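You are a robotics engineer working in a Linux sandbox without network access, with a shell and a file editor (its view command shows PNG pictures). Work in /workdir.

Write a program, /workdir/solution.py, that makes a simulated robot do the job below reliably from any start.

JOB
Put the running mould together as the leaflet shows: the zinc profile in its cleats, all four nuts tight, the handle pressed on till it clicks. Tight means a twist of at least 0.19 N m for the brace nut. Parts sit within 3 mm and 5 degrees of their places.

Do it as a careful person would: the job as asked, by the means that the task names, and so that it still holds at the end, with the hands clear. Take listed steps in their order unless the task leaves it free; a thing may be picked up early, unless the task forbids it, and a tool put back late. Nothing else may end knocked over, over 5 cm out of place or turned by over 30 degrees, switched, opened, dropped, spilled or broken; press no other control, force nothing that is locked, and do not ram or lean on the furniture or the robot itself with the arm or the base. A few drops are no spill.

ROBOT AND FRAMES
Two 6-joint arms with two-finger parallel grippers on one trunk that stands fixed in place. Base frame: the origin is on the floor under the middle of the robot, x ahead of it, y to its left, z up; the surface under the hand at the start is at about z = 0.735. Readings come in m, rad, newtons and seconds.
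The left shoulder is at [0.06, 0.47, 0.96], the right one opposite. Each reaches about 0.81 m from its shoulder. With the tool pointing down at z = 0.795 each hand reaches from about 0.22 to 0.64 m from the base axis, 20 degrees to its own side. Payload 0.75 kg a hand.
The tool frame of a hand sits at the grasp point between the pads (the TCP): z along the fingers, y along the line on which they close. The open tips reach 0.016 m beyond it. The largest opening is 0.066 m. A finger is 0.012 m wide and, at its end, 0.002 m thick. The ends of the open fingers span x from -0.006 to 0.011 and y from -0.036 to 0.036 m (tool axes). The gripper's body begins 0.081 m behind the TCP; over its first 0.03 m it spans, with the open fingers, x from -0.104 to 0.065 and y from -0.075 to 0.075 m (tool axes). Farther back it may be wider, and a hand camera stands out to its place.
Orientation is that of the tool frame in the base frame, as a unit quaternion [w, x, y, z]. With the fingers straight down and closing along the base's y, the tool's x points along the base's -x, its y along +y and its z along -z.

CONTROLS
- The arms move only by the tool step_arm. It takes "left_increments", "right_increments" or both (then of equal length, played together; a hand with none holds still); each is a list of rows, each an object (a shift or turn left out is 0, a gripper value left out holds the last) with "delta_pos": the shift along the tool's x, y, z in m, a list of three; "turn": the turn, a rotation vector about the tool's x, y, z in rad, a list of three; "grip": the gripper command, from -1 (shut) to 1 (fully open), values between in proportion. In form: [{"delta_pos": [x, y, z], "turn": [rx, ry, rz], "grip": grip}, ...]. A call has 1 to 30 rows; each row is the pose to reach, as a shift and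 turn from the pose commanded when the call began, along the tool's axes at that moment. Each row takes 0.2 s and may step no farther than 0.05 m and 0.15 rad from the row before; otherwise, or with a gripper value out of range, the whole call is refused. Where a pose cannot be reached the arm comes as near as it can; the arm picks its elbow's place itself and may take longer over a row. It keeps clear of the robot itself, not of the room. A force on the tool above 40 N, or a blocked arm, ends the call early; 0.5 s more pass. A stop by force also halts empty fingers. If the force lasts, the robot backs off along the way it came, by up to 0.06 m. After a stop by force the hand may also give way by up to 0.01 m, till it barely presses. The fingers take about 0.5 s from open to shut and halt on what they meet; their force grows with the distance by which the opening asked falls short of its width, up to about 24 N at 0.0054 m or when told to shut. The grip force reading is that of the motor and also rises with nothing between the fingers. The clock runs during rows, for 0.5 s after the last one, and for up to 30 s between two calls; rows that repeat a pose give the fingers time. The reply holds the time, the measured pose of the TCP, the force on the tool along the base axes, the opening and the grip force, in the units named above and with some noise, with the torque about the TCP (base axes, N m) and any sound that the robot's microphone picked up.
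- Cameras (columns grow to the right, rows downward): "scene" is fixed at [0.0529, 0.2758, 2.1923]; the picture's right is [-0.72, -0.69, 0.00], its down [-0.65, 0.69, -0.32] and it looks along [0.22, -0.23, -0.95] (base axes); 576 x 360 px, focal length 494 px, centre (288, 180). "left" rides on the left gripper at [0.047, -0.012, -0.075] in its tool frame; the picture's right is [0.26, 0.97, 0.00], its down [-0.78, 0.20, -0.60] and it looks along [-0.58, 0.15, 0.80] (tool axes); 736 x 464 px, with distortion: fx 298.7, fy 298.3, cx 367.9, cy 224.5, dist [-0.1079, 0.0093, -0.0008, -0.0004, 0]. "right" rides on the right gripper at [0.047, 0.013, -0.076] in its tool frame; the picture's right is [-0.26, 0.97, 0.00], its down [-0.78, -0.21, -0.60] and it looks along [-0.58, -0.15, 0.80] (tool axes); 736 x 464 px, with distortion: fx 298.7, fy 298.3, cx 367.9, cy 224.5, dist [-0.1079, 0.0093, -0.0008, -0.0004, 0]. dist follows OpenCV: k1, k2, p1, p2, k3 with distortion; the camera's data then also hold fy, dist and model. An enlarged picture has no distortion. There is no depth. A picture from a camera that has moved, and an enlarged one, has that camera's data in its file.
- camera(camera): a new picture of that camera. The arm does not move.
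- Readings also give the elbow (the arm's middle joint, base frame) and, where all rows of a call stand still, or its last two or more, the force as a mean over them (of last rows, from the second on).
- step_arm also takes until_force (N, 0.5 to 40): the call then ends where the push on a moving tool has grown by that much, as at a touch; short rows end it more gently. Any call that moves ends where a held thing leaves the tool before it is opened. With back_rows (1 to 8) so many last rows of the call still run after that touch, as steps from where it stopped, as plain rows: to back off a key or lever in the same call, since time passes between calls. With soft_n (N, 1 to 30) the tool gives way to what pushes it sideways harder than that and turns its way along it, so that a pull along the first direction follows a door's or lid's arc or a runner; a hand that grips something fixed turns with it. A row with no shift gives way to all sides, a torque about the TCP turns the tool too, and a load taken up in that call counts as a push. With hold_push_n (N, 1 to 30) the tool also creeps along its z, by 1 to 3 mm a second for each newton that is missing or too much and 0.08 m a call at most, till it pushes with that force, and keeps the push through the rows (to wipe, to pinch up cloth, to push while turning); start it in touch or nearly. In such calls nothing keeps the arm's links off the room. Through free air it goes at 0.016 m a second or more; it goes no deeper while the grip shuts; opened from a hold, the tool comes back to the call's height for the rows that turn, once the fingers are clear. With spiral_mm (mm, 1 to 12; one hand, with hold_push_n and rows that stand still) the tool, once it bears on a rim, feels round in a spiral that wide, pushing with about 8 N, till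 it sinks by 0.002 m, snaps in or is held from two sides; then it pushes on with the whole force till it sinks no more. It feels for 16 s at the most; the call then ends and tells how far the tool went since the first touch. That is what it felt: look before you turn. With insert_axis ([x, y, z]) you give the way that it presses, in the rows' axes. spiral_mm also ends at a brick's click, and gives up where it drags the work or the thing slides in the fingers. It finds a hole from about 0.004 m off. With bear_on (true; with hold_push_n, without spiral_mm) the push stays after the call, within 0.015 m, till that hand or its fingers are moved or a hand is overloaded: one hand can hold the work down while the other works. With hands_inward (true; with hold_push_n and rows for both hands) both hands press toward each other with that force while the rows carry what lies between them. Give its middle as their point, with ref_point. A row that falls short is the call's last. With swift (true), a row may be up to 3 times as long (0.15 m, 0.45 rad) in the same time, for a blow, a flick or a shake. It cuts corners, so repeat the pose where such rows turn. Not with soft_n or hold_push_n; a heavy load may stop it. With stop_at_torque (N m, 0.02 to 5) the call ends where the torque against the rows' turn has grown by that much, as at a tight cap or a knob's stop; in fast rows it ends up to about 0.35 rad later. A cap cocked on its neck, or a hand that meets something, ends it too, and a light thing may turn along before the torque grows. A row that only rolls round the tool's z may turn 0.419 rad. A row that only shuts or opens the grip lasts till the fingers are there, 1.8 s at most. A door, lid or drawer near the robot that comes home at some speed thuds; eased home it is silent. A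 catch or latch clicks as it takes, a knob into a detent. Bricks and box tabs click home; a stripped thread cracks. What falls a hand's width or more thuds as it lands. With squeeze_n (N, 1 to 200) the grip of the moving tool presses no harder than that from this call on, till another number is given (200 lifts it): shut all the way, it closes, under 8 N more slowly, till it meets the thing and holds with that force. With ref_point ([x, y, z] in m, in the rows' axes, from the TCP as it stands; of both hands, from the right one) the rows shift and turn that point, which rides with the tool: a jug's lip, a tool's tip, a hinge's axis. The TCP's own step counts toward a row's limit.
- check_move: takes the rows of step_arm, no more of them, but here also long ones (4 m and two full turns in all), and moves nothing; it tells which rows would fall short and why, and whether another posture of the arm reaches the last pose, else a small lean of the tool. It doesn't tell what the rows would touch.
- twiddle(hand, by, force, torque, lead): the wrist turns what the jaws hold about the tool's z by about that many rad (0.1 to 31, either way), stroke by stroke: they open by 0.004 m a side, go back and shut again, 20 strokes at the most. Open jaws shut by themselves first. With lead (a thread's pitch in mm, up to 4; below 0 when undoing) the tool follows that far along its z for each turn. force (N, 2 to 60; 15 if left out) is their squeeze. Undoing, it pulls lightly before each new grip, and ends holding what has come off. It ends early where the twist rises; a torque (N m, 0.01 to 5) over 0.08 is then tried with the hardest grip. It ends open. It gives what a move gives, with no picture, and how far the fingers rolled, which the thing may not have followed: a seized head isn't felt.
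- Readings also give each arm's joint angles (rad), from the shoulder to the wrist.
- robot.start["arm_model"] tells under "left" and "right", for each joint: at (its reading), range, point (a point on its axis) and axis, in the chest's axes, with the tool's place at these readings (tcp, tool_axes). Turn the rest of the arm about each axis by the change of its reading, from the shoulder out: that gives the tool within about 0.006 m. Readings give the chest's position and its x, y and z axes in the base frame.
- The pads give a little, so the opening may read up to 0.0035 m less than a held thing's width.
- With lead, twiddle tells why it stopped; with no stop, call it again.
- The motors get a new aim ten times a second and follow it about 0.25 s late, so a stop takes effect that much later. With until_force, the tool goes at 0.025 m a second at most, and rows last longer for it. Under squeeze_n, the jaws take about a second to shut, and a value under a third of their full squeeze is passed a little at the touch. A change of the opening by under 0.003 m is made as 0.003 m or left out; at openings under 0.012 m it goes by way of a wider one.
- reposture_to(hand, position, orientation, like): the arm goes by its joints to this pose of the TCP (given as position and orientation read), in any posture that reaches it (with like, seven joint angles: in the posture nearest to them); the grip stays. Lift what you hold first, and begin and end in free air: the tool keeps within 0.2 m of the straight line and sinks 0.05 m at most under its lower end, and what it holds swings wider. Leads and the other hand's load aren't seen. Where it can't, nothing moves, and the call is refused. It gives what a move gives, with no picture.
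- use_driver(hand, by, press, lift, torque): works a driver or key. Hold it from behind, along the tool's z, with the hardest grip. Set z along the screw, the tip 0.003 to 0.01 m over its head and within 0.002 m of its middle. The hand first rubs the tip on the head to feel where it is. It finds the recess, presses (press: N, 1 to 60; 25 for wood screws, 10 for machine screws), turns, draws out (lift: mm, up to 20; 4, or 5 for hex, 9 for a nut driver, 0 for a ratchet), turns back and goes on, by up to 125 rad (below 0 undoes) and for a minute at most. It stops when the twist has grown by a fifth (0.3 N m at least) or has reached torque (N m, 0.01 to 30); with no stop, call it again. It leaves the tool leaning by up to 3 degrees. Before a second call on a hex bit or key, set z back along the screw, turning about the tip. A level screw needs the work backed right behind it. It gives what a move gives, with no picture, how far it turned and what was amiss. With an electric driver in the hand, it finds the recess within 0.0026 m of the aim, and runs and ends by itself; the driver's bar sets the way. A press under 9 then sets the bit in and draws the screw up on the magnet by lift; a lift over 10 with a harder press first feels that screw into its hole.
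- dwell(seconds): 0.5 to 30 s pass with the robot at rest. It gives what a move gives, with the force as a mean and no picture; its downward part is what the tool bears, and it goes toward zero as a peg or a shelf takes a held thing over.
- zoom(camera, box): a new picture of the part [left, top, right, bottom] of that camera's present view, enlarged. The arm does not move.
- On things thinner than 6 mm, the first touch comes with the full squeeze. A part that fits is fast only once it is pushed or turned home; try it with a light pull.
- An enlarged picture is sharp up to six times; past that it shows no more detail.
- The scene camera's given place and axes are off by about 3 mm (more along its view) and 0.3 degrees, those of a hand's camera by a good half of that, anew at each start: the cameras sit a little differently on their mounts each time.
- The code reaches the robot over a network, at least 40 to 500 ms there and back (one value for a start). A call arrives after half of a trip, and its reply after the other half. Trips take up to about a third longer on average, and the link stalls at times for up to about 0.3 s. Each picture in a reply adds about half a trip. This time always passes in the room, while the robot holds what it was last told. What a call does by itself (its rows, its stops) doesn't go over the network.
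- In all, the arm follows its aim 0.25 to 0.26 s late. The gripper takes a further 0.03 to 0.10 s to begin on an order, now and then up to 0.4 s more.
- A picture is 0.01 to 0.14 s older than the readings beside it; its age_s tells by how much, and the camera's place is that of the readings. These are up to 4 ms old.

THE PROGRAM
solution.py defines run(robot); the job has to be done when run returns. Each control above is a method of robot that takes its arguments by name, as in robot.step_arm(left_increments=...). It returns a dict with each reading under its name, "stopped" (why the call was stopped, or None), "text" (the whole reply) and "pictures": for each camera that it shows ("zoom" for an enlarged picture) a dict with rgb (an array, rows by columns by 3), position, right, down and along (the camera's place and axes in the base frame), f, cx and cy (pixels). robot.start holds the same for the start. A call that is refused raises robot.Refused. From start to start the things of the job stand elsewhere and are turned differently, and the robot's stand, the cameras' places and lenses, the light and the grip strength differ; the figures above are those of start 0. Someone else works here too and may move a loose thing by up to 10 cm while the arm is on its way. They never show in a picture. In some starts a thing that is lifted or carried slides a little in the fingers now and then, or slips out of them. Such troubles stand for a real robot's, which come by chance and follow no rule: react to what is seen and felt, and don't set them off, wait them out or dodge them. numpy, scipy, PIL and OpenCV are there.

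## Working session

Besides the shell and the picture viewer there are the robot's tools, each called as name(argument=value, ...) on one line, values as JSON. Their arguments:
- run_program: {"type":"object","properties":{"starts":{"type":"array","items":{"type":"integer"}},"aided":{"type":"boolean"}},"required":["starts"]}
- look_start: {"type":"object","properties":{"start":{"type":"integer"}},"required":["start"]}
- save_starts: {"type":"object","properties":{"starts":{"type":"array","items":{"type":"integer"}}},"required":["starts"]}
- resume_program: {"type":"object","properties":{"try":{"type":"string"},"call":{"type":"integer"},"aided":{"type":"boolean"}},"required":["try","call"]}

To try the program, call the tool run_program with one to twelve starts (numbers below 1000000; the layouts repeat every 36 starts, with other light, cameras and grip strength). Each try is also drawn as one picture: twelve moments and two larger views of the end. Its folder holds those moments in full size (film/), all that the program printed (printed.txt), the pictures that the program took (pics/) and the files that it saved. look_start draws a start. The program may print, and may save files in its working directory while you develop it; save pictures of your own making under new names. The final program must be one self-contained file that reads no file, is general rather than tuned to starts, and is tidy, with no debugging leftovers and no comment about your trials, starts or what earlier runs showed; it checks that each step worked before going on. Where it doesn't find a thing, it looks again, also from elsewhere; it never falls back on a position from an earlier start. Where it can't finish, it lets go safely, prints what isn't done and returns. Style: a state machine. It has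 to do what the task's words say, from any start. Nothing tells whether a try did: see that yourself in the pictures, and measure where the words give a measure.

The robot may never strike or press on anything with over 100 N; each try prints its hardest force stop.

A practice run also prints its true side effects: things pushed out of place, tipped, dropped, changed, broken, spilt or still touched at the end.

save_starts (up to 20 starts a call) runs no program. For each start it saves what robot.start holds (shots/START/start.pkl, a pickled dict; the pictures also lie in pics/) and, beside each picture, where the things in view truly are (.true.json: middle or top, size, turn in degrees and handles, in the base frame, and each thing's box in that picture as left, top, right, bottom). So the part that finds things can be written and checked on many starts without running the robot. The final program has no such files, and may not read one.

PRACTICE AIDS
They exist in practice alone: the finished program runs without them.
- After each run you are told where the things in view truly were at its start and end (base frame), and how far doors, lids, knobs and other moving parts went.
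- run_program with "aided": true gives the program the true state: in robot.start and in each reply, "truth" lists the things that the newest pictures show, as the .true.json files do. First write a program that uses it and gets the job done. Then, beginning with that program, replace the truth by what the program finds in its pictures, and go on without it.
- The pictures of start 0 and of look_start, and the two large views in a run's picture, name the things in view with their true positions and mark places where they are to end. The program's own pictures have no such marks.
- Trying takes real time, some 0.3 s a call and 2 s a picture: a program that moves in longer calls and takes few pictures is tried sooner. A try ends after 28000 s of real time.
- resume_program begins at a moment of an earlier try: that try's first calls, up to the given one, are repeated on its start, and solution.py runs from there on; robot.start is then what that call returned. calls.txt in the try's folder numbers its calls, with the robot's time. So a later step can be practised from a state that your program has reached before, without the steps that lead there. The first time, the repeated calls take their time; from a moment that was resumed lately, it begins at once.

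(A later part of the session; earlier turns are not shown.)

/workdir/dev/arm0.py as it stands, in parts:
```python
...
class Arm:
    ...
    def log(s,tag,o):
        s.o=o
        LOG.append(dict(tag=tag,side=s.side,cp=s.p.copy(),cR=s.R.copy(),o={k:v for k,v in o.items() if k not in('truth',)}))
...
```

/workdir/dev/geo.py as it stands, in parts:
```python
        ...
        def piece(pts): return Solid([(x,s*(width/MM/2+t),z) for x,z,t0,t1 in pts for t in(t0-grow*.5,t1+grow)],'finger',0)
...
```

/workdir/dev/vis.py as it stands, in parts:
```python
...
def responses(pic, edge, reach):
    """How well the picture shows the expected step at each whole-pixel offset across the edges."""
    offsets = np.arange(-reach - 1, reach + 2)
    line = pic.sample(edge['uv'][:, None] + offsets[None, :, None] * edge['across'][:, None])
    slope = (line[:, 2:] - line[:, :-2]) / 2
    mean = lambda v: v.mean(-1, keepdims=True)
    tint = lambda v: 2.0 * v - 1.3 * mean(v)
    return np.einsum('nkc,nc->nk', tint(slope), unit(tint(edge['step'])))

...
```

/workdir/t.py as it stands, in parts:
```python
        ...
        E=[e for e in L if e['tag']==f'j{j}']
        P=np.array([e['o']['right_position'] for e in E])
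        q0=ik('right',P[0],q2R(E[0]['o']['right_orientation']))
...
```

```bash
mkdir -p /workdir/src && cd /workdir/src && cat > a_base.py <<'E'
"""Puts the running mould together with two soft-jointed arms and their hand cameras.

Scene   keeps the pose of every part and the errors of both arms in one Kalman filter, fed by model edges.
Eyes    points the hand cameras and finds the parts.
Planner chooses grasps and paths that are in reach and clear of everything.
Job     is the state machine that goes through the leaflet's steps and checks each of them.
"""
import itertools

import cv2
import numpy as np
from scipy.spatial import ConvexHull
from scipy.spatial.transform import Rotation

MM = 1e-3
DEG = np.pi / 180
X, Y, Z = np.eye(3)


class Failed(Exception):
    """A step did not work out."""


# ---------------------------------------------------------------- poses (4 x 4, alone or stacked)

def pose(R=np.eye(3), p=(0, 0, 0)):
    R, p = np.asarray(R, float), np.asarray(p, float)
    T = np.zeros(np.broadcast_shapes(R.shape[:-2], p.shape[:-1]) + (4, 4))
    T[..., :3, :3], T[..., :3, 3], T[..., 3, 3] = R, p, 1
    return T


def shift(p):
    return pose(p=p)


def rotation(vector):
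    vector = np.asarray(vector, float)
    return Rotation.from_rotvec(vector.reshape(-1, 3)).as_matrix().reshape(vector.shape + (3,))


def spin(axis, angle):
    return pose(rotation(np.multiply.outer(angle, axis)))


def turn_of(T):
    return Rotation.from_matrix(T[..., :3, :3].reshape(-1, 3, 3)).as_rotvec().reshape(T.shape[:-2] + (3,))


def inv(T):
    R = np.swapaxes(T[..., :3, :3], -1, -2)
    return pose(R, -(R @ T[..., :3, 3:])[..., 0])


def carry(T, points):
    points = np.asarray(points, float)
    moved = points @ np.swapaxes(T[..., :3, :3], -1, -2)
    return moved + (T[..., :3, 3] if points.ndim == 1 else T[..., None, :3, 3])


def nudged(T, x):
    """T shifted by x[:3] and turned by x[3:] about its own origin, both along the outer axes."""
    return pose(rotation(x[..., 3:]) @ T[..., :3, :3], T[..., :3, 3] + x[..., :3])


def offset(T, goal):
    """The nudge that takes T to the goal."""
    return np.concatenate([goal[..., :3, 3] - T[..., :3, 3], turn_of(goal @ inv(T))], -1)


def norm(v):
    return np.linalg.norm(v, axis=-1)


def unit(v):
    return v / np.maximum(norm(v), 1e-12)[..., None]


def angle_between(a, b):
    return np.arccos(np.clip(np.sum(unit(a) * unit(b), -1), -1, 1))


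def heading(T):
    return np.arctan2(T[..., 1, 0], T[..., 0, 0])


def combinations(*values):
    return np.array(list(itertools.product(*values)), float).T


def sigmas(mm, deg):
    return np.r_[np.broadcast_to(mm, 3) * MM, np.broadcast_to(deg, 3) * DEG]

E
cat > b_shapes.py <<'E'

# ---------------------------------------------------------------- shapes (drawn in mm)

COLOURS = {'wood': (205, 165, 108), 'batten': (180, 148, 98), 'board': (88, 80, 73), 'table': (185, 148, 95),
           'cleat': (150, 82, 42), 'zinc': (125, 125, 122), 'steel': (150, 148, 145), 'brass': (170, 135, 48),
           'red': (165, 40, 32), 'hole': (45, 28, 15), 'black': (30, 28, 24), 'paper': (225, 222, 215)}


class Solid:
    """A convex piece. Its edges are looked for in pictures unless it is only a backdrop."""

    def __init__(self, corners, stuff, backdrop=False):
        self.corners = np.array(corners, float) * MM
        self.stuff, self.backdrop = stuff, backdrop
        hull = ConvexHull(self.corners)
        self.planes = hull.equations[np.unique(hull.equations.round(6), axis=0, return_index=True)[1]]
        ends, faces = [], []
        for i, (triangle, neighbours) in enumerate(zip(hull.simplices, hull.neighbors)):
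            for k, j in enumerate(neighbours):
                if j > i and hull.equations[i, :3] @ hull.equations[j, :3] < 1 - 1e-8:
                    ends.append(np.delete(triangle, k))
                    faces.append([hull.equations[i], hull.equations[j]])
        self.ends, self.faces = self.corners[np.array(ends)], np.array(faces)
        self.sharp = angle_between(self.faces[:, 0, :3], self.faces[:, 1, :3]) > 28 * DEG
        self.triangles = self.corners[hull.simplices]
        self.centre = (self.corners.min(0) + self.corners.max(0)) / 2
        self.radius = norm(self.corners - self.centre).max()

    def hit(self, origin, rays):
        """Distance along each ray to the piece (inf for a miss), and the normal there."""
        slope = rays @ self.planes[:, :3].T
        slope[np.abs(slope) < 1e-12] = 1e-12
        t = -(self.planes[:, :3] @ origin + self.planes[:, 3]) / slope
        entering = np.where(slope < 0, t, -np.inf)
        face = entering.argmax(1)
        enter = entering[np.arange(len(rays)), face]
        met = (enter < np.where(slope > 0, t, np.inf).min(1)) & (enter > 0)
        return np.where(met, enter, np.inf), self.planes[face, :3]


def box(xs, ys, zs, stuff, backdrop=False):
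    return Solid(list(itertools.product(xs, ys, zs)), stuff, backdrop)


def lathe(profile, stuff, x=0, y=0, sides=32, backdrop=False):
    angles = np.arange(sides) * 2 * np.pi / sides
    return Solid([(x + r * np.cos(a), y + r * np.sin(a), z) for z, r in profile for a in angles], stuff, backdrop)


def plate(xs, outline, stuff):
    return Solid([(x, y, z) for x in xs for y, z in outline], stuff)


def bore(z, outward, radius, x=0):
    return lathe([(z - 0.1 * outward, radius), (z + 0.02 * outward, radius)], 'hole', x, sides=16)


def stud(x, y):
    return lathe([(84, 3), (104.6, 3), (105.6, 2.1)], 'steel', x, y, 16)


def board_shape():
    solids = [box((-179.5, 179.5), (-450, 450), (-9, 0), 'board'),
              box((-193, 600), (-900, 900), (-40, -9), 'table', backdrop=True)]
    solids += [box((10, 119.5), (y - 5, y + 5), (0, 8), 'batten') for y in (250.4, 350.4)]
    solids += [box((4.4 + s * 1.5, 4.4 + s * 9.5), (-370.4, -220.4), (0, 18), 'batten') for s in (-1, 1)]
    solids += [box((89.7 + s * 9.6, 89.7 + s * 17.4), (y - 6, y + 6), (0, 15), 'batten')
               for s in (-1, 1) for y in (-215.4, -420)]
    return solids + [lathe([(0, 3), (12, 3)], 'batten', -50, y, 12, backdrop=True) for y in (280, 360)]


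def slipper_shape():
    solids = [box((-125, 125), (-25, 25), (0, 13), 'wood')]
    for s in (-1, 1):
        solids += [box((s * 9.7, s * 125), (-25, 25), (13, 23), 'wood'), stud(s * 100, 0),
                   lathe([(23, 3), (84, 3)], 'batten', s * 100, 0, 16)]
    return solids


def stock_shape():
    under = [(42, 0), (26.3, 0), (26.3, 13.3), (-26.3, 13.3), (-26.3, 0), (-41.8, 0), (-41.8, 50.5), (-69, 50.5),
             (-99.5, 26.5), (-130, 24.5), (-156.3, 11), (-156.3, 0), (-182, 0)]
    solids = [plate((-9, 9), [a, b, (b[0], 84), (a[0], 84)], 'wood') for a, b in zip(under, under[1:]) if a[0] != b[0]]
    solids += [stud(0, -100), stud(0, -158), lathe([(84, 4), (94.8, 4), (96, 2.8)], 'steel', 0, 5.3, 16)]
    for outer, slot, lip in ((-27, -33.5, -39.8), (-173, -166.5, -160.2)):
        solids += [box((-9, -12.2), (outer, slot), (2, 84), 'cleat'), box((-12.2, -16.7), (outer, lip), (2, 81), 'cleat')]
    return solids


def zinc_shape():
    return [box((-1, 1), (-66, 66), (40, 78.5), 'zinc'), box((-1, 1), (53.7, 66), (0, 40), 'zinc'),
            plate((-1, 1), [(66, 78.5), (64.7, 101), (40.9, 101), (39, 78.5)], 'zinc'),
            plate((-1, 1), [(-66, 40), (-66, 0), (-50, 0), (19, 16), (27, 24), (31, 40)], 'zinc')]


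def brace_shape(half):
    arc = np.linspace(-np.pi / 2, np.pi / 2, 13)
    rim = [(s * (half + 11.2 * np.cos(a)), 11.2 * np.sin(a), z) for s in (-1, 1) for a in arc for z in (0, 10)]
    return [Solid(rim, 'wood')] + [bore(z, way, 3.6, s * half) for s in (-1, 1) for z, way in ((10, 1), (0, -1))]


def pillar_shape():
    return [lathe([(0, 10.2), (61, 10.2)], 'cleat'), bore(61, 1, 3.6), bore(0, -1, 3.6)]


def nut_shape():
    return [lathe([(5, 12.7), (15, 12.7), (16, 11.7)], 'brass'), lathe([(0, 8), (5, 8)], 'brass'),
            bore(16, 1, 3), bore(0, -1, 3)]


def handle_shape():
    return [lathe([(0, 9), (13, 10)], 'red'), lathe([(13, 10), (26, 14), (34, 14), (41, 10)], 'red'), bore(0, -1, 4)]


def finger_shape(side):
    """One finger, with its pad on the plane y = 0 of the tool's frame."""
    pieces = [[(-3.5, 17, 0, 3), (9, 17, 0, 3), (-17, -58, 2, 21), (-15, -64, 2, 21), (24, -44, 1.5, 21), (0, -25, 1, 18)],
              [(22, -42, 1.5, 21), (29, -49, 1.5, 21), (32, -56, 1.5, 21), (26, -66, 1.5, 21), (-14, -64, 2, 21)],
              [(x, z, 2.5, 22) for x in (-14, 25) for z in (-62, -95)]]
    return [Solid([(x, side * y, z) for x, z, *ys in piece for y in ys], 'black', True) for piece in pieces]


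FINGERS = {side: finger_shape(side) for side in (-1, 1)}
PALM = [box((-40, 40), (-75, 75), (-125, -81), 'black', True), box((-104, -40), (-32, 32), (-128, -81), 'black', True),
        lathe([(-235, 38), (-125, 38)], 'black', sides=12, backdrop=True)]
CAMERA_CASE = box((40, 80), (-40, 40), (-125, -68), 'black', True)

E
cat > c_picture.py <<'E'

# ---------------------------------------------------------------- pictures

class Picture:
    """A hand camera's picture with its lens. Its pose is the present estimate until it is fixed."""

    def __init__(self, data, arm):
        self.rgb, self.arm = np.asarray(data['rgb']), arm
        self.size = np.array(self.rgb.shape[1::-1])
        self.focal = np.array([data['f'], data.get('fy', data['f'])])
        self.centre = np.array([data['cx'], data['cy']]) - 0.5
        self.lens = np.array(data.get('dist', np.zeros(5)), float)
        u, _, vt = np.linalg.svd(np.array([data['right'], data['down'], data['along']], float).T)
        self.mount = inv(arm.reading @ shift(arm.lens_place)) @ pose(u @ vt, data['position'])
        self.fixed, self.blurred = None, {}

    @property
    def pose(self):
        return self.arm.camera.world @ self.mount if self.fixed is None else self.fixed

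    def pixels(self, points):
        """Pixels of points that are given in the camera's frame."""
        x, y = (points[..., k] / np.maximum(points[..., 2], 1e-4) for k in (0, 1))
        if self.lens.any():
            k1, k2, p1, p2, _ = self.lens
            r2 = np.minimum(x * x + y * y, 4.0)
            gain = 1 + k1 * r2 + k2 * r2 * r2
            x, y = (x * gain + 2 * p1 * x * y + p2 * (r2 + 2 * x * x), y * gain + p1 * (r2 + 2 * y * y) + 2 * p2 * x * y)
        return np.stack([x, y], -1) * self.focal + self.centre

    def project(self, points):
        return self.pixels(carry(inv(self.pose), points))

    def rays(self, uv):
        uv = np.atleast_2d(np.asarray(uv, float))
        points = np.c_[(uv - self.centre) / self.focal, np.ones(len(uv))]
        for _ in range(12 if self.lens.any() else 0):
            points[:, :2] += (uv - self.pixels(points)) / self.focal
        return unit(points) @ self.pose[:3, :3].T

    def inside(self, uv, margin=3):
        return np.all((uv > margin) & (uv < self.size - 1 - margin), -1)

    def sample(self, uv, blur=0.7):
        """Log colours at a two-dimensional array of pixels."""
        if blur not in self.blurred:
            self.blurred[blur] = np.log(cv2.GaussianBlur(self.rgb.astype(np.float32), (0, 0), blur) + 12)
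        return cv2.remap(self.blurred[blur], uv.astype(np.float32), None, cv2.INTER_LINEAR,
                         borderMode=cv2.BORDER_REPLICATE)


def cast(bodies, origin, rays):
    """Distance, expected log colour and body number of the first piece that each ray meets."""
    depth, owner = np.full(len(rays), np.inf), np.full(len(rays), -1)
    colour = np.zeros((len(rays), 3))
    for number, (solids, T) in enumerate(bodies):
        start, ways = carry(inv(T), origin), rays @ T[:3, :3]
        for solid in solids:
            to = solid.centre - start
            near = np.flatnonzero(to @ to - np.maximum(ways @ to, 0) ** 2 < solid.radius ** 2)
            if len(near):
                t, normal = solid.hit(start, ways[near])
                first = t < depth[near]
                light = 0.55 + 0.45 * np.maximum(normal[first] @ T[2, :3], -0.5)
                k = near[first]
                depth[k], owner[k], colour[k] = t[first], number, np.outer(light, COLOURS[solid.stuff])
    return depth, np.log(colour + 12), owner


def tinted(step):
    """A step in log colour, with its hue counting for more than its brightness."""
    return 2.0 * step - 1.3 * step.mean(-1, keepdims=True)


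class Outline:
    """Points on the visible edges of a body, with the step in colour that is expected across each."""

    def __init__(self, picture, body, others, most=260):
        solids, T = body
        self.picture, camera = picture, picture.pose
        view = inv(camera) @ T
        eye = inv(view)[:, 3]
        ends = []
        for solid in solids:
            front = solid.faces @ eye > 0
            if not solid.backdrop:
                ends.append(solid.ends[np.where(solid.sharp, front.any(1), front[:, 0] != front[:, 1])])
        a, b = np.concatenate(ends).transpose(1, 0, 2)
        count = np.clip(norm(b - a) / norm(eye[:3] - (a + b) / 2) * picture.focal[0] / 3 + 0.7, 1, 600).astype(int)
        edge = np.repeat(np.arange(len(a)), count)
        share = (np.arange(len(edge)) - np.repeat(np.cumsum(count) - count, count) + 0.5) / count[edge]
        self.points, self.along = a[edge] + (b - a)[edge] * share[:, None], unit(b - a)[edge]
        self.step = np.zeros_like(self.points)
        seen = carry(view, self.points)
        self.keep((seen[:, 2] > 0.02) & picture.inside(picture.pixels(seen), 5), 3 * most)
        self.hidden = 1.0
        if len(self):
            uv, across = self.place(T)
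            to = carry(T, self.points) - camera[:3, 3]
            rays = np.concatenate([unit(to), picture.rays(uv - 0.8 * across), picture.rays(uv + 0.8 * across)])
            depth, colour, owner = (v.reshape((3, len(self)) + v.shape[1:])
                                    for v in cast([body] + others, camera[:3, 3], rays))
            self.step = tinted(colour[2] - colour[1])
            self.hidden = np.mean((owner[0] > 0) & (depth[0] < norm(to) - 1 * MM))
            self.keep((depth[0] > norm(to) - 0.4 * MM) & (depth[1:].min(0) > norm(to) - 10 * MM)
                      & np.isfinite(depth[1:]).all(0) & (norm(self.step) > 0.12), most)

    def __len__(self):
        return len(self.points)

    def keep(self, mask, most):
        k = np.flatnonzero(mask)
        if len(k) > most:
            k = k[np.linspace(0, len(k) - 1, most).astype(int)]
        self.points, self.along, self.step = self.points[k], self.along[k], self.step[k]

    def place(self, T):
        """Pixels of the points, and the directions across the edges, for one or many poses of the body."""
        view = inv(self.picture.pose) @ T
        uv = self.picture.pixels(carry(view, self.points))
        tangent = unit(self.picture.pixels(carry(view, self.points + 1e-5 * self.along)) - uv)
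        return uv, tangent[..., ::-1] * (-1, 1)

    def scores(self, poses, gap):
        """How well each pose of the body agrees with the picture, looking gap pixels to both sides of the edges."""
        blur, scores = max(0.7, 2 ** np.floor(np.log2(gap / 2))), []
        for first in range(0, len(poses), 1000):
            uv, across = self.place(poses[first:first + 1000])
            step = tinted(self.picture.sample(uv + gap * across, blur) - self.picture.sample(uv - gap * across, blur))
            agreement = np.sum(step * unit(self.step), -1) / (norm(step) + 0.25)
            scores.append(np.mean(agreement * self.picture.inside(uv), -1))
        return np.concatenate(scores)

    def slopes(self, T):
        """Pixels that each point moves across its edge for a nudge of the body."""
        uv, across = self.place(T)
        points = carry(T, self.points)
        g = np.sum((self.picture.project(points + 1e-6 * np.eye(3)[:, None]) - uv) * across, -1).T / 1e-6
        return np.c_[g, np.cross(points - T[:3, 3], g)]

    def match(self, T, reach):
        """How many pixels across its edge each point is seen, and how clearly."""
        uv, across = self.place(T)
        line = self.picture.sample(uv[:, None] + np.arange(-reach - 2, reach + 3)[:, None] * across[:, None])
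        response = np.einsum('nkc,nc->nk', tinted(line[:, 2:] - line[:, :-2]) / 2, unit(self.step))
        steps, middle = np.arange(-reach, reach + 1), response[:, 1:-1]
        peak = (middle >= response[:, :-2]) & (middle >= response[:, 2:])
        k = np.where(peak, np.sqrt(np.maximum(middle, 0)) * np.exp(-0.6 * (steps / reach) ** 2), -1).argmax(1)
        rows = np.arange(len(k))
        a, b, c = (response[rows, k + i] for i in range(3))
        found = steps[k] + np.clip(0.5 * (a - c) / np.minimum(a - 2 * b + c, -1e-9), -0.5, 0.5)
        return found, np.where(peak[rows, k], np.clip((b - 0.012) / 0.04, 0, 1), 0)

E
cat > d_scene.py <<'E'

# ---------------------------------------------------------------- the estimate of the scene

def twist_block(T, axes, about):
    """The nudge at the point 'about' that follows from a nudge of T along the given axes."""
    return np.block([[axes, np.cross(axes.T, about - T[:3, 3]).T], [np.zeros((3, 3)), axes]])


class Node:
    """A frame whose pose in its parent's frame is uncertain."""

    def __init__(self, scene, parent, local, spread):
        self.scene, self.span = scene, scene.enrol(self, 6)
        self.attach(parent, local, spread)

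    def attach(self, parent, local, spread):
        self.parent, self.local = parent, local
        self.scene.fade(self.span, 0, spread)

    def loosen(self, spread):
        self.scene.covariance[self.span, self.span] += np.diag(spread ** 2)

    @property
    def world(self):
        return self.local if self.parent is None else self.parent.world @ self.local

    @property
    def place(self):
        return self.world[:3, 3]

    def twists(self, about):
        if self.parent is None:
            matrix, axes = np.zeros((6, len(self.scene.covariance))), np.eye(3)
        else:
            matrix, axes = self.parent.twists(about), self.parent.world[:3, :3]
        matrix[:, self.span] = twist_block(self.world, axes, about)
        return matrix

    def correct(self, x):
        self.local = nudged(self.local, x)


class Part(Node):
    """A thing on the table. Round parts have their axis along z."""

    def __init__(self, scene, name, kind, solids):
        super().__init__(scene, None, pose(), np.zeros(6))
        self.name, self.kind, self.solids = name, kind, solids
        self.round = kind in ('pillar', 'nut', 'handle')
        self.corners = np.concatenate([solid.corners for solid in solids if not solid.backdrop])
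        self.middle = (self.corners.min(0) + self.corners.max(0)) / 2
        self.radius = norm(self.corners - self.middle).max()
        self.known, self.seat = False, None

    @property
    def centre(self):
        return carry(self.world, self.middle)

    @property
    def body(self):
        return self.solids, self.world


class Scene:
    """All uncertain frames and their joint covariance."""

    def __init__(self):
        self.members, self.parts, self.arms = [], [], []
        self.covariance = np.zeros((0, 0))
        self.random = np.random.default_rng(0)

    def enrol(self, member, size):
        self.members.append(member)
        self.covariance = np.pad(self.covariance, (0, size))
        return slice(len(self.covariance) - size, len(self.covariance))

    def add(self, name, kind, solids):
        self.parts.append(Part(self, name, kind, solids))
        return self.parts[-1]

    def fade(self, span, kept, spread):
        self.covariance[span] *= kept
        self.covariance[:, span] *= kept
        self.covariance[span, span] += (1 - kept ** 2) * np.diag(spread ** 2)

    def correct(self, x):
        for member in self.members:
            if x[member.span].any():
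                member.correct(x[member.span])

    def bodies(self, without=()):
        parts = [part.body for part in self.parts if part.known and part not in without]
        return parts + [body for arm in self.arms for body in arm.bodies()]

    def doubt(self, node, base, about):
        """Root of the covariance of the node's pose against the base's, and the gain that maps it to all states."""
        relative = node.twists(about) - base.twists(about)
        root = np.linalg.cholesky(relative @ self.covariance @ relative.T + 1e-12 * np.eye(6))
        return root, np.linalg.solve(root, relative @ self.covariance).T

    def fit(self, picture, part, least=0.45):
        """Corrects the estimate by the part's edges. Gives their share that was found, or None if it is out of view."""
        others = self.bodies(without=[part])
        outline = Outline(picture, part.body, others)
        if len(outline) < 12:
            return None
        root, gain = self.doubt(part, picture.arm.camera, part.place)
        u = self.search(outline, part.world, root)
        self.correct(gain @ u)
        share, information = 0.0, None
        for attempt, reach in enumerate((5, 3, 3)):
            if attempt == 1 or (attempt == 0 and norm(outline.slopes(part.world) @ root @ u) > 2 * len(outline) ** 0.5):
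                outline = Outline(picture, part.body, self.bodies(without=[part]))
            if len(outline) < 12:
                share = None
                break
            step, information, share = self.refine(outline, part.world, root, u, reach)
            self.correct(gain @ step)
            u = u + step
        if share is None or share < least or norm(u) > 7:
            self.correct(-gain @ u)
            return share and min(share, least / 2)
        self.covariance -= gain @ (np.eye(6) - np.linalg.inv(information)) @ gain.T
        return share

    def search(self, outline, T, root):
        """The best-scoring correction, in standard deviations, from ever narrower random trials."""
        slopes = outline.slopes(T) @ root
        mean, cloud = np.zeros(6), np.eye(6) * 1.5
        for _ in range(9):
            width = np.sqrt(np.mean(np.sum((slopes @ cloud) ** 2, 1)))
            if width < 1.5:
                break
            trials = mean + self.random.standard_normal((400, 6)) @ cloud.T
            trials[0] = mean
            scores = outline.scores(nudged(T, trials @ root.T), np.clip(width / 3, 1.5, 12))
            best = trials[np.argsort(0.002 * np.sum(trials ** 2, 1) - scores)[:24]]
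            weights = np.linspace(1, 0.05, len(best)) ** 2
            mean = np.average(best, 0, weights)
            cloud = np.linalg.cholesky(1.2 * np.cov(best.T, aweights=weights) + 0.05 * cloud @ cloud.T)
        return mean

    @staticmethod
    def refine(outline, T, root, u, reach):
        """A robust least-squares step from u, the information that it rests on, and the share of edge that agrees."""
        found, clear = outline.match(T, reach)
        slopes = outline.slopes(T)
        noise = np.hypot(0.3, 0.15 * MM * norm(slopes[:, :3]))
        slopes, step = slopes @ root, np.zeros(6)
        for width in np.linspace(reach / 2, 0, 7):
            agreeing = clear / (1 + ((found - slopes @ step) / np.maximum(width, 2.5 * noise)) ** 2) ** 2
            weights = agreeing / noise ** 2 / max(2, agreeing.sum() / 20)
            information = np.eye(6) + (slopes.T * weights) @ slopes
            step = np.linalg.solve(information, (slopes.T * weights) @ found - u)
        return step, information, np.mean(clear * (np.abs(found - slopes @ step) < np.maximum(1.2, 3 * noise)))

    def absorb(self, picture):
        """Fits every known part to the picture, the best-anchored first. Gives the share of edge found for each."""
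        eye = picture.arm.camera
        parts = sorted((part for part in self.parts if part.known),
                       key=lambda part: (part.kind != 'board', -part.radius / norm(part.centre - eye.place)))
        return {part: self.fit(picture, part) for part in parts}

E
cat > e_arm.py <<'E'

# ---------------------------------------------------------------- the arms

LINKS = np.array([(0, 0, 0), (0, 0, 0), (0.06, 0, 0.3), (0, 0, 0.3), (0, 0, 0), (0, 0, 0)])
WRIST_TO_TOOL = 0.1997
LOWEST = np.array([-0.9, -1.6, 0.55, -1.9, 0.3, -2.85])
HIGHEST = np.array([1.9, 1.1, 2.8, 1.9, 2.1, 2.85])
HOME = np.array([0.0, -0.25, 1.8, 0.0, 1.55, 0.0])
DOWN = spin(Y, np.pi)
OPEN = 0.066


class Arm:
    """An arm: its kinematics with the errors learnt so far, and moves that allow for its joints' friction."""

    def __init__(self, rig, scene, side):
        self.rig, self.scene, self.side = rig, scene, side
        start, sign = rig.robot.start, 1 if side == 'right' else -1
        self.shoulder = np.array(start['chest position']) + (0.06, -0.47 * sign, 0)
        self.axes = np.array([sign * Z, Y, Y, sign * Z, Y, sign * Z])
        self.errors = np.zeros(9)
        self.span = scene.enrol(self, 9)
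        scene.fade(self.span, 0, np.r_[np.array([0.6, 0.5, 0.6, 2, 2.2, 3]) * DEG, np.full(3, 3.5 * MM)])
        self.hand = Node(scene, self, pose(), sigmas(0.5, 0.12))
        self.q = None
        self.read(start)
        self.lens_place = carry(inv(self.reading), start['pictures'][side]['position'])
        self.camera = Node(scene, self.hand, shift(self.lens_place), sigmas(1.8, 0.3))
        self.aim, self.synced = self.q.copy(), False
        self.lag_rising = np.array([-2.5, 4, -1, -4, -5, -6]) * 1e-3
        self.lag_falling = np.array([3.5, 46, 9, 4, 8, 6]) * 1e-3
        self.load = None
        scene.arms.append(self)

    def frames(self, q):
        """The frames of the six joints and of the tool, without the errors."""
        frames = [shift(self.shoulder)]
        for k in range(6):
            frames.append(frames[-1] @ shift(LINKS[k]) @ spin(self.axes[k], q[..., k]))
        return frames[1:] + [frames[-1] @ shift(WRIST_TO_TOOL * Z)]

    def solve(self, T):
        """Joint angles for a pose of the tool, without the errors; NaN beyond reach."""
        wrist = T[..., :3, 3] - T[..., :3, 2] * WRIST_TO_TOOL - self.shoulder
        upper, fore, kink = norm(LINKS[2]), norm(LINKS[3]), np.arctan2(LINKS[2, 0], LINKS[2, 2])
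        cosine = (norm(wrist) ** 2 - upper ** 2 - fore ** 2) / (2 * upper * fore)
        bend = np.arccos(np.clip(cosine, -1, 1))
        swing = np.arctan2(wrist[..., 1], wrist[..., 0])
        pitch = (np.arctan2(norm(wrist[..., :2]), wrist[..., 2]) - kink
                 - np.arctan2(fore * np.sin(bend), upper + fore * np.cos(bend)))
        rest = inv(spin(Z, swing) @ spin(Y, pitch + bend + kink)) @ T
        sign = self.axes[0, 2]
        q = np.stack([sign * swing, pitch, bend + kink, sign * np.arctan2(rest[..., 1, 2], rest[..., 0, 2]),
                      np.arccos(np.clip(rest[..., 2, 2], -1, 1)), sign * np.arctan2(rest[..., 2, 1], -rest[..., 2, 0])], -1)
        return np.where(np.abs(cosine)[..., None] > 1, np.nan, q)

    def tool_at(self, q):
        return shift(self.errors[6:]) @ self.frames(q + self.errors[:6])[-1] @ self.hand.local

    def joints_for(self, T):
        return self.solve(shift(-self.errors[6:]) @ T @ inv(self.hand.local)) - self.errors[:6]

    @staticmethod
    def margin(q):
        """How far the joints are from their limits; negative beyond them."""
        return np.nan_to_num(np.minimum(q - LOWEST, HIGHEST - q).min(-1), nan=-1.0)

    def read(self, reply):
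        w, x, y, z = reply[self.side + '_orientation']
        self.reading = pose(Rotation.from_quat([x, y, z, w]).as_matrix(), reply[self.side + '_position'])
        self.width, self.squeeze = reply[self.side + '_width'], reply[self.side + '_grasp_force']
        self.force = np.array(reply[self.side + '_wrist_force'])
        rough, q = np.delete(reply[self.side + '_joint angles'], 2), self.solve(self.reading)
        q = q if np.all(np.abs(q - rough) < 0.05) else rough
        if self.q is not None:
            kept = np.exp(-np.sum(np.maximum(np.abs(q - self.q) - 0.002, 0)) / 1.2)
            self.scene.fade(self.hand.span, kept, sigmas(0.5, 0.12))
            self.hand.local = nudged(pose(), kept * offset(pose(), self.hand.local))
        self.q = q
        self.remainder = inv(self.frames(q)[-1]) @ self.reading
        self.correct(np.zeros(9))

    def correct(self, x):
        self.errors = self.errors + x
        self.joints = shift(self.errors[6:]) @ np.array(self.frames(self.q + self.errors[:6]))
        self.world = self.joints[-1] @ self.remainder

    def twists(self, about):
        axes = np.einsum('kij,kj->ki', self.joints[:6, :3, :3], self.axes)
        matrix = np.zeros((6, len(self.scene.covariance)))
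        matrix[:, self.span] = np.c_[np.c_[np.cross(axes, about - self.joints[:6, :3, 3]), axes].T, np.eye(6)[:, :3]]
        return matrix

    @property
    def tool(self):
        return self.hand.world

    def bodies(self):
        tool = self.tool
        fingers = [(FINGERS[side], tool @ shift(side * self.width / 2 * Y)) for side in (-1, 1)]
        return fingers + [(PALM, tool), ([FOREARM], self.joints[2])]

    def send(self, aims, width=None, **options):
        """Commands these joint angles, a row for each."""
        for first in range(0, len(aims), 30):
            chunk = np.array(aims[first:first + 30])
            steps = inv(self.frames(self.aim)[-1]) @ self.frames(chunk)[-1]
            rows = [{'delta_pos': step[:3, 3].tolist(), 'turn': turn_of(step).tolist()} for step in steps]
            if width is not None:
                for row in rows:
                    row['grip'] = float(np.clip(2 * width / OPEN - 1, -1, 1))
            reply = self.rig.call('step_arm', **{self.side + '_increments': rows}, **options)
            self.aim = chunk[-1]
            if reply['stopped']:
                self.lose_aim()
                break
        return reply

    def lose_aim(self):
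        self.aim, self.synced = self.q - (self.lag_rising + self.lag_falling) / 2, False

    def sync(self):
        """Makes the commanded pose known again. The hand has to be in free air."""
        if not self.synced:
            aim = np.clip(self.q - self.lag_falling, LOWEST - 0.1, HIGHEST + 0.05)
            T = self.frames(aim)[-1]
            self.rig.call('reposture_to', hand=self.side, position=T[:3, 3].tolist(),
                          orientation=np.roll(Rotation.from_matrix(T[:3, :3]).as_quat(), 1).tolist(),
                          like=np.insert(aim, 2, 0).tolist())
            self.aim, self.synced = aim, True

    def paced(self, aims, pace):
        """The same way from the present aim, in rows of at most pace metres."""
        rows, last = [], self.aim
        for aim in aims:
            trace = self.frames(last + np.linspace(0, 1, 9)[:, None] * (aim - last))[-1]
            steps = offset(trace[:-1], trace[1:])
            count = int(np.ceil(8 * max(norm(steps[:, :3]).max() / pace, norm(steps[:, 3:]).max() / 0.13, 1e-3)))
            rows += [last + (aim - last) * (k + 1) / count for k in range(count)]
            last = aim
        return rows

    def follow(self, path, pace=0.04, width=None, **options):
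        """Goes through these joint angles, each commanded beyond by what its friction will hold back."""
        aims, last, lag = [], self.q, np.clip(self.q - self.aim, self.lag_rising, self.lag_falling)
        for q in path:
            lag = np.where(q - last > 1e-3, self.lag_rising, np.where(q - last < -1e-3, self.lag_falling, lag))
            aims += [last - lag, q - lag] if np.abs(q - last).max() > 0.05 else [q - lag]
            last = q
        aims = self.paced(aims, pace)
        return self.send(aims + aims[-1:], width, **options)

    def settle(self, goal, within=1 * MM, tries=8, point=(0, 0, 0), weights=(1, 1, 1)):
        """Corrects the aim until a point of the tool's frame is where the goal puts it. Gives the miss."""
        wanted = carry(goal, point)
        for attempt in range(tries + 1):
            miss = wanted - carry(self.tool, point)
            lean = offset(self.tool, goal)[3:]
            if attempt == tries or (norm(miss * weights) < within and norm(lean) < 1 * DEG):
                return norm(miss * weights)
            q = self.joints_for(goal)
            if np.isnan(q).any():
                return np.inf
            change = q - self.q
            change[3:] *= np.abs(change[3:]) > 0.01
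            slopes = self.twists(carry(self.tool, point))[:3, self.span][:, :6]
            change[:3] = np.linalg.solve(slopes[:, :3].T @ slopes[:, :3] + 1e-5 * np.eye(3),
                                         slopes[:, :3].T @ (miss - slopes[:, 3:] @ change[3:]))
            change[:3] *= np.abs(change[:3]) * norm(slopes[:, :3].T * weights) > 0.45 * within
            self.budge(change)

    def budge(self, change):
        """Moves some joints a little, and learns their friction from how far they went."""
        lag = np.where(change > 0, self.lag_rising, self.lag_falling)
        aim = np.where(change == 0, self.aim, self.q + change - lag)
        if not self.send(self.paced([aim], 0.015))['stopped'] and self.synced:
            surprise = np.clip(self.q - self.aim - lag, -0.01, 0.01) / 2
            self.lag_rising = self.lag_rising + surprise * (change > 0)
            self.lag_falling = np.maximum(self.lag_falling + surprise * (change < 0), self.lag_rising)

    def grip(self, width, **options):
        return self.send([self.aim] * 3, width, **options)


class Rig:
    """The robot with both arms; every reply updates their readings."""

    def __init__(self, robot, scene):
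        self.robot, self.heard = robot, ''
        self.left, self.right = self.arms = [Arm(self, scene, side) for side in ('left', 'right')]

    def call(self, control, **arguments):
        reply = getattr(self.robot, control)(**arguments)
        for arm in self.arms:
            if arm.side + '_position' in reply:
                arm.read(reply)
        return reply

    def other(self, arm):
        return self.left if arm is self.right else self.right

    def photograph(self, arm):
        return Picture(self.call('camera', camera=arm.side)['pictures'][arm.side], arm)

    def enlarge(self, arm, area):
        return Picture(self.call('zoom', camera=arm.side, box=[int(v) for v in area])['pictures']['zoom'], arm)

E
cat >> b_shapes.py <<'E'
FOREARM = lathe([(-30, 42), (335, 42)], 'black', sides=12, backdrop=True)

E
cd /workdir; python - <<'E'
import pickle
L=pickle.load(open('runs/006_start0/log.pkl','rb'))
import re
print(open('runs/006_start0/calls.txt').read()[:600])
E
```

```text
Traceback (most recent call last):
  File "<stdin>", line 2, in <module>
FileNotFoundError: [Errno 2] No such file or directory: 'runs/006_start0/log.pkl'
```

```bash
cd /workdir/src && cat > f_space.py <<'E'

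# ---------------------------------------------------------------- free space and paths

def skin(solids, spacing):
    """Points on the pieces' surfaces, about spacing mm apart."""
    points = []
    for a, b, c in np.concatenate([solid.triangles for solid in solids]):
        steps = np.linspace(0, 1, int(max(norm(b - a), norm(c - a)) / (spacing * MM) * 1.5) + 2)
        u, v = (w.reshape(-1, 1) for w in np.meshgrid(steps, steps))
        points.append((a + u * (b - a) + v * (c - a))[(u + v)[:, 0] < 1.001])
    points = np.concatenate([solid.corners for solid in solids] + points)
    return points[np.unique(np.round(points / (spacing * MM)), axis=0, return_index=True)[1]]


FINGER_SKIN = {side: np.concatenate([skin(FINGERS[side][:1], 5), skin(FINGERS[side][1:], 10)]) for side in (-1, 1)}
PALM_SKIN = np.concatenate([skin(PALM[:2] + [CAMERA_CASE], 11), skin(PALM[2:], 30)])
FOREARM_SKIN = skin([FOREARM], 35)
TRUNK = ([box((-300, 110), (-330, 330), (0, 1000), 'black', True)], pose())
FAR = 0.04


def gaps(points, bodies, standing=True):
    """Least distance, up to FAR, of each set of points from the bodies. Standing bodies reach down to the floor."""
    flat = points.reshape(-1, 3)
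    gap = np.full(len(flat), FAR)

    def beyond(subset, corners):
        low, high = corners.min(0) - standing * Z, corners.max(0)
        distance = np.maximum(low - flat[subset], flat[subset] - high).max(1)
        return subset[distance < gap[subset]], distance[distance < gap[subset]]

    for solids, T in bodies:
        pieces = [carry(T, solid.corners) for solid in solids]
        top = max(corners[:, 2].max() for corners in pieces)
        near = beyond(np.flatnonzero(flat[:, 2] < top + FAR), np.concatenate(pieces))[0]
        for solid, corners in zip(solids, pieces):
            subset, distance = beyond(near, corners)
            if len(subset):
                planes = solid.planes @ inv(T)
                planes = planes[(planes[:, 2] > -0.3) | (not standing)]
                distance = np.maximum(distance, (flat[subset] @ planes[:, :3].T + planes[:, 3]).max(1))
                gap[subset] = np.minimum(gap[subset], distance)
    return gap.reshape(points.shape[:-1]).min(-1)


class Space:
    """Tells where a hand has room, and takes it there."""

    def __init__(self, rig, scene):
        self.rig, self.scene = rig, scene
        self.fixtures = [TRUNK]

    def obstacles(self, without=()):
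        return self.fixtures + [part.body for part in self.scene.parts if part.known and part not in without
                                and not any(part is arm.load for arm in self.rig.arms)]

    def room(self, arm, q, width, obstacles, load=None):
        """The arm's least distance from the obstacles at each of these sets of joint angles."""
        fingers = np.concatenate([FINGER_SKIN[side] + side * width / 2 * Y for side in (-1, 1)])
        fingers = fingers if load is None else np.concatenate([fingers, load])
        result = []
        for first in range(0, len(q), 200):
            some = q[first:first + 200]
            tool, forearm = arm.tool_at(some), arm.frames(some)[2]
            bulk = np.concatenate([carry(tool, PALM_SKIN), carry(forearm, FOREARM_SKIN)], 1)
            result.append(np.minimum(gaps(carry(tool, fingers), obstacles), gaps(bulk, obstacles) - 5 * MM))
        return np.concatenate(result) if result else np.zeros(0)

    def apart(self, arm, q, other_q=None):
        """The arm's least distance from the other arm at each of these sets of joint angles."""
        other = self.rig.other(arm)
        other_q = other.q if other_q is None else other_q
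        tool = other.tool_at(other_q)
        bodies = [(FINGERS[side], tool @ shift(side * OPEN / 2 * Y)) for side in (-1, 1)]
        bodies += [(PALM + [CAMERA_CASE], tool), ([FOREARM], other.frames(other_q)[2])]
        bodies += [(other.load.solids, tool @ other.load.local)] if other.load else []
        points = np.concatenate([PALM_SKIN] + [FINGER_SKIN[side][::4] + side * OPEN / 2 * Y for side in (-1, 1)])
        points = np.concatenate([carry(arm.tool_at(q), points), carry(arm.frames(q)[2], FOREARM_SKIN)], 1)
        return gaps(points, bodies, standing=False)

    @staticmethod
    def raised(arm, T, rise):
        """Joint angles for the pose lifted by rise, drawn towards the shoulder as far as the reach demands."""
        T = shift(rise * Z) @ T
        inward = unit((arm.shoulder - T[:3, 3] + T[:3, 2] * WRIST_TO_TOOL) * (1, 1, 0))
        q = arm.joints_for(shift(np.outer(np.arange(0, 0.2, 0.002), inward)) @ T)
        q = q[np.argmax(np.nan_to_num(q[:, 2]) >= LOWEST[2])]
        return np.clip(q, LOWEST - 0.05, HIGHEST + 0.05)

    def route(self, arm, goal):
        """The lowest way to these joint angles that is well clear of everything."""
        ends = arm.tool_at(np.array([arm.q, goal]))
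        load = carry(arm.load.local, skin(arm.load.solids, 10)) if arm.load else None
        obstacles, best = self.obstacles(), (-np.inf, None)
        for height in (None, 0.88, 0.93, 0.98, 1.03, 1.08):
            stops = [] if height is None else [self.raised(arm, T, max(height - T[2, 3], 0)) for T in ends]
            stops = np.array([arm.q] + stops + [goal])
            if np.isnan(stops).any():
                continue
            way = np.concatenate([np.linspace(a, b, int(np.abs(b - a).max() / 0.04) + 2) for a, b in zip(stops, stops[1:])])
            room = np.minimum(self.room(arm, way, arm.width, obstacles, load), self.apart(arm, way))
            strayed = norm(arm.tool_at(way)[:, None, :2, 3] - ends[:, :2, 3])
            wanted = np.clip(np.minimum(room[[0, -1]] + 0.3 * strayed - 2 * MM, 0.022).min(1), -1, 1)
            best = max(best, ((room - wanted).min(), list(stops[1:])), key=lambda choice: choice[0])
            if best[0] >= 0:
                break
        if best[0] < -0.014:
            raise Failed('no free way for the %s hand' % arm.side)
        return best[1]

    def travel(self, arm, goal, width=None):
        """Takes the hand through free air to these joint angles."""
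        for _ in range(3):
            arm.sync()
            reply = arm.follow(self.route(arm, goal), 0.025 if arm.load else 0.04, width)
            if not reply['stopped'] and np.abs(arm.q - goal).max() < 0.06:
                return
            arm.synced = False
            if arm.load and arm.width < 0.4 * MM:
                break
        raise Failed('the %s hand did not get to its place' % arm.side)

E
cat > g_eyes.py <<'E'

# ---------------------------------------------------------------- looking

SIGHT = np.array([-np.sin(14 * DEG), 0, np.cos(14 * DEG)])
BOARD_TOP = 0.744
START_PLACES = {'slipper': (-5.5, 70, 0, 0), 'stock': (89.6, -251, 0, 0), 'zinc': (4.6, -295.7, 0, 0),
                'long brace': (94.6, 300.5, 8, 91), 'short brace': (34.6, 300.5, 8, 88)}
SURVEY = [((-60, 90), 0.34, 10, 10, 15), ((110, 130), 0.36, 25, -45, -10), ((110, 400), 0.33, 20, 50, 0),
          ((-90, 420), 0.30, -15, -20, 15), ((-80, 260), 0.27, -5, 75, -15), ((90, 270), 0.28, 30, 0, 12),
          ((0, 60), 0.30, 20, -60, 0)]


def attitude(bearing, tilt, lean=0.0):
    """The tool turned to a bearing, then tilted with its camera underneath, then leant sideways."""
    return spin(Z, bearing) @ spin(Y, -np.asarray(tilt)) @ spin(X, lean) @ DOWN


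class Eyes:
    """Points the hand cameras, and keeps the scene up to date with what they see."""

    def __init__(self, rig, scene, space):
        self.rig, self.scene, self.space = rig, scene, space
        self.board = scene.parts[0]

    def viewpoint(self, arm, point, distance, tilt, bearing, lean=0.0):
        """Joint angles for a view of the point that is as near to the one described as reach and room allow."""
        scale, tilted, turned = combinations((1, 0.85, 1.2, 1.45), np.arange(-30, 31, 10) * DEG, np.arange(-60, 61, 15) * DEG)
        radial = np.arctan2(*(point - arm.shoulder)[1::-1])
        T = attitude(radial + bearing + turned, tilt + tilted, lean)
        T = shift(point) @ T @ shift(-arm.lens_place - np.outer(scale * distance, SIGHT))
        q = arm.joints_for(T)
        order = np.argsort(3 * np.abs(np.log(scale)) + 2 * np.abs(tilted) + np.abs(turned))
        q = q[order[arm.margin(q[order]) > 0.08]]
        obstacles = self.space.obstacles()
        for first in range(0, len(q), 12):
            some = q[first:first + 12]
            free = np.minimum(self.space.room(arm, some, OPEN, obstacles), self.space.apart(arm, some)) > 0.025
            if free.any():
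                return some[free][0]
        return None

    def find_board(self, picture):
        """Slides a drawing of the board and its large parts over the picture until their colours agree."""
        board, camera = self.board, picture.pose[:3, 3]
        board.local, board.known = shift((0.45, 0, BOARD_TOP)), True
        grid = combinations(np.arange(-0.19, 0.25, 0.012), np.arange(-0.52, 0.52, 0.012), [0]).T
        rays = unit(carry(board.world, grid) - camera)
        depth, colour, _ = cast([part.body for part in self.scene.parts if part.known], camera, rays)
        met = np.isfinite(depth)
        points, colour = carry(inv(board.world), camera + rays[met] * depth[met, None]), tinted(colour[met])
        x, y, yaw = combinations(np.arange(0.25, 0.66, 0.012), np.arange(-0.24, 0.25, 0.012), np.array([-12, -6, 0, 6, 12]) * DEG)
        poses = shift(np.c_[x, y, np.full(len(x), BOARD_TOP)]) @ spin(Z, yaw)
        cells = combinations(np.arange(2, picture.size[0], 4), np.arange(2, picture.size[1], 4)).T
        free = np.isinf(cast(picture.arm.bodies(), camera, picture.rays(cells))[0]).reshape(picture.size // 4).T
        scores = []
        for some in np.array_split(poses, 40):
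            uv = picture.pixels(carry(inv(picture.pose) @ some, points))
            weight = cv2.remap(free.astype(np.float32), (uv / 4).astype(np.float32), None, cv2.INTER_NEAREST)[..., None]
            seen, expected = (v - np.sum(v * weight, 1, keepdims=True) / (weight.sum(1, keepdims=True) + 1)
                              for v in (tinted(picture.sample(uv, 2)), colour))
            both, first, second = (np.sum(v * weight, (1, 2)) for v in (seen * expected, seen ** 2, expected ** 2))
            scores.append(both / np.sqrt(first * second + 1e3))
        board.attach(None, poses[np.argmax(np.concatenate(scores))], sigmas((25, 25, 2), (0.2, 0.2, 3)))
        return self.scene.fit(picture, board, least=0.4)

    def survey(self):
        """Looks over the table with both hands, which also teaches the scene the arms' errors."""
        for name, (x, y, z, yaw) in START_PLACES.items():
            part = next(part for part in self.scene.parts if part.name == name)
            part.attach(self.board, shift(np.array([x, y, z]) * MM) @ spin(Z, yaw * DEG), sigmas((2, 2, 0.3), (0.3, 1 if name == 'zinc' else 0.3, 1.5)))
            part.known = True
        pictures = []
        for arm in self.rig.arms:
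            self.space.travel(arm, HOME, OPEN)
        for arm in self.rig.arms:
            side = 1 if arm.side == 'left' else -1
            if not self.board.known:
                self.space.travel(arm, self.viewpoint(arm, np.array([0.45, side * 0.2, BOARD_TOP]), 0.47, 0, side * 35 * DEG))
                pictures.append(self.rig.photograph(arm))
                self.find_board(pictures[-1])
                self.scene.absorb(pictures[-1])
            for (x, y), distance, tilt, bearing, lean in [((0, 220), 0.47, 0, 35, 0)] + SURVEY:
                point = carry(self.board.world, np.array([x, side * y, 0]) * MM)
                q = self.viewpoint(arm, point, distance, tilt * DEG, side * bearing * DEG, side * lean * DEG)
                if q is not None:
                    self.space.travel(arm, q)
                    pictures.append(self.rig.photograph(arm))
                    self.scene.absorb(pictures[-1])
                    pictures[-1].fixed = pictures[-1].pose
            self.space.travel(arm, HOME)
        return pictures

E
mkdir -p ../exp; cat > ../exp/dbg.py <<'E'

# ======================= development hooks
import pickle, time
np.set_printoptions(precision=2, suppress=True, linewidth=170)
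LOG = []
class Tap:
    def __init__(s, robot):
        s.robot, s.start, s.Refused, s.n, s.truth = robot, robot.start, robot.Refused, 0, {}
        s.note(robot.start); LOG.append(('start', {}, robot.start))
    def note(s, o):
        s.t = o.get('time', getattr(s, 't', 0))
        tr = o.get('truth')
        if tr: s.truth = tr
    def __getattr__(s, name):
        def f(**kw):
            o = getattr(s.robot, name)(**kw); s.n += 1; s.note(o)
            if RECORD: LOG.append((name, kw, o))
            if o.get('stopped'): print('   [%d] STOPPED %s: %s' % (s.n, name, o['stopped']))
            return o
        return f
RECORD = True
def overlay(pic, scene, name, only=None):
    im = (255 * (pic.rgb[:, :, ::-1] / 255.) ** .75).astype(np.uint8).copy()
    for part in scene.parts:
        if part.known and (only is None or part in only):
            o = Outline(pic, part.body, scene.bodies(without=[part]), 500)
            if len(o):
                f, c = o.match(part.world, 3)
                for (u, v), ok in zip(o.place(part.world)[0], (np.abs(f) < 1.3) & (c > .5)):
                    im[int(round(v)), int(round(u))] = (0, 255, 0) if ok else (255, 0, 255)
    im = im[::-1, ::-1].copy()
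    if name: cv2.imwrite(name, im, [cv2.IMWRITE_JPEG_QUALITY, 93])
    return im
_absorb = Scene.absorb
NPIC = [0]
DRAW = True
def absorb(self, picture, *a, **k):
    t = time.process_time()
    r = _absorb(self, picture, *a, **k); NPIC[0] += 1
    print('   pic %d %s f%d %.1fs' % (NPIC[0], picture.arm.side[0], picture.focal[0], time.process_time() - t), ' '.join('%s:%.2f' % (p.name.replace(' ', '')[:7], s) for p, s in r.items() if s is not None))
    if DRAW: overlay(picture, self, 'o%03d.jpg' % NPIC[0])
    return r
Scene.absorb = absorb
def make(robot):
    scene = Scene()
    scene.add('board', 'board', board_shape())
    for name, kind, shape in (('slipper', 'slipper', slipper_shape()), ('stock', 'stock', stock_shape()), ('zinc', 'zinc', zinc_shape()),
                              ('long brace', 'brace', brace_shape(93.5)), ('short brace', 'brace', brace_shape(70.7))):
        scene.add(name, kind, shape)
    rig = Rig(robot, scene); space = Space(rig, scene)
    return scene, rig, space, Eyes(rig, scene, space)
E
cat > ../exp/e1.py <<'E'
def run(robot):
    robot = Tap(robot)
    scene, rig, space, eyes = make(robot)
    try:
        pics = eyes.survey()
        for arm in rig.arms: print(arm.side, arm.errors[:6] / DEG, arm.errors[6:] / MM, offset(shift(arm.lens_place), arm.camera.local) / sigmas(1, 1))
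        for p in scene.parts: print(p.name, p.local[:3, 3] / MM, turn_of(p.local) / DEG)
    finally:
        pickle.dump(LOG, open('log.pkl', 'wb'))
E
cd /workdir; cat > build.sh <<'E'
#!/bin/bash
# build.sh [exp files...] : concatenates src/*.py (+ exp/dbg.py + given files) into solution.py
cd /workdir
if [ $# -gt 0 ]; then cat src/*.py exp/dbg.py "$@" > solution.py; else cat src/*.py > solution.py; fi
python -c "import ast;ast.parse(open('solution.py').read())"
E
chmod +x build.sh; ./build.sh exp/e1.py; time python -c "
import solution as s
print([len(v) for v in (s.FINGER_SKIN[1],s.PALM_SKIN,s.FOREARM_SKIN)])"
```

```text
[371, 696, 98]
real	0m0.813s
user	0m0.781s
sys	0m0.070s
```

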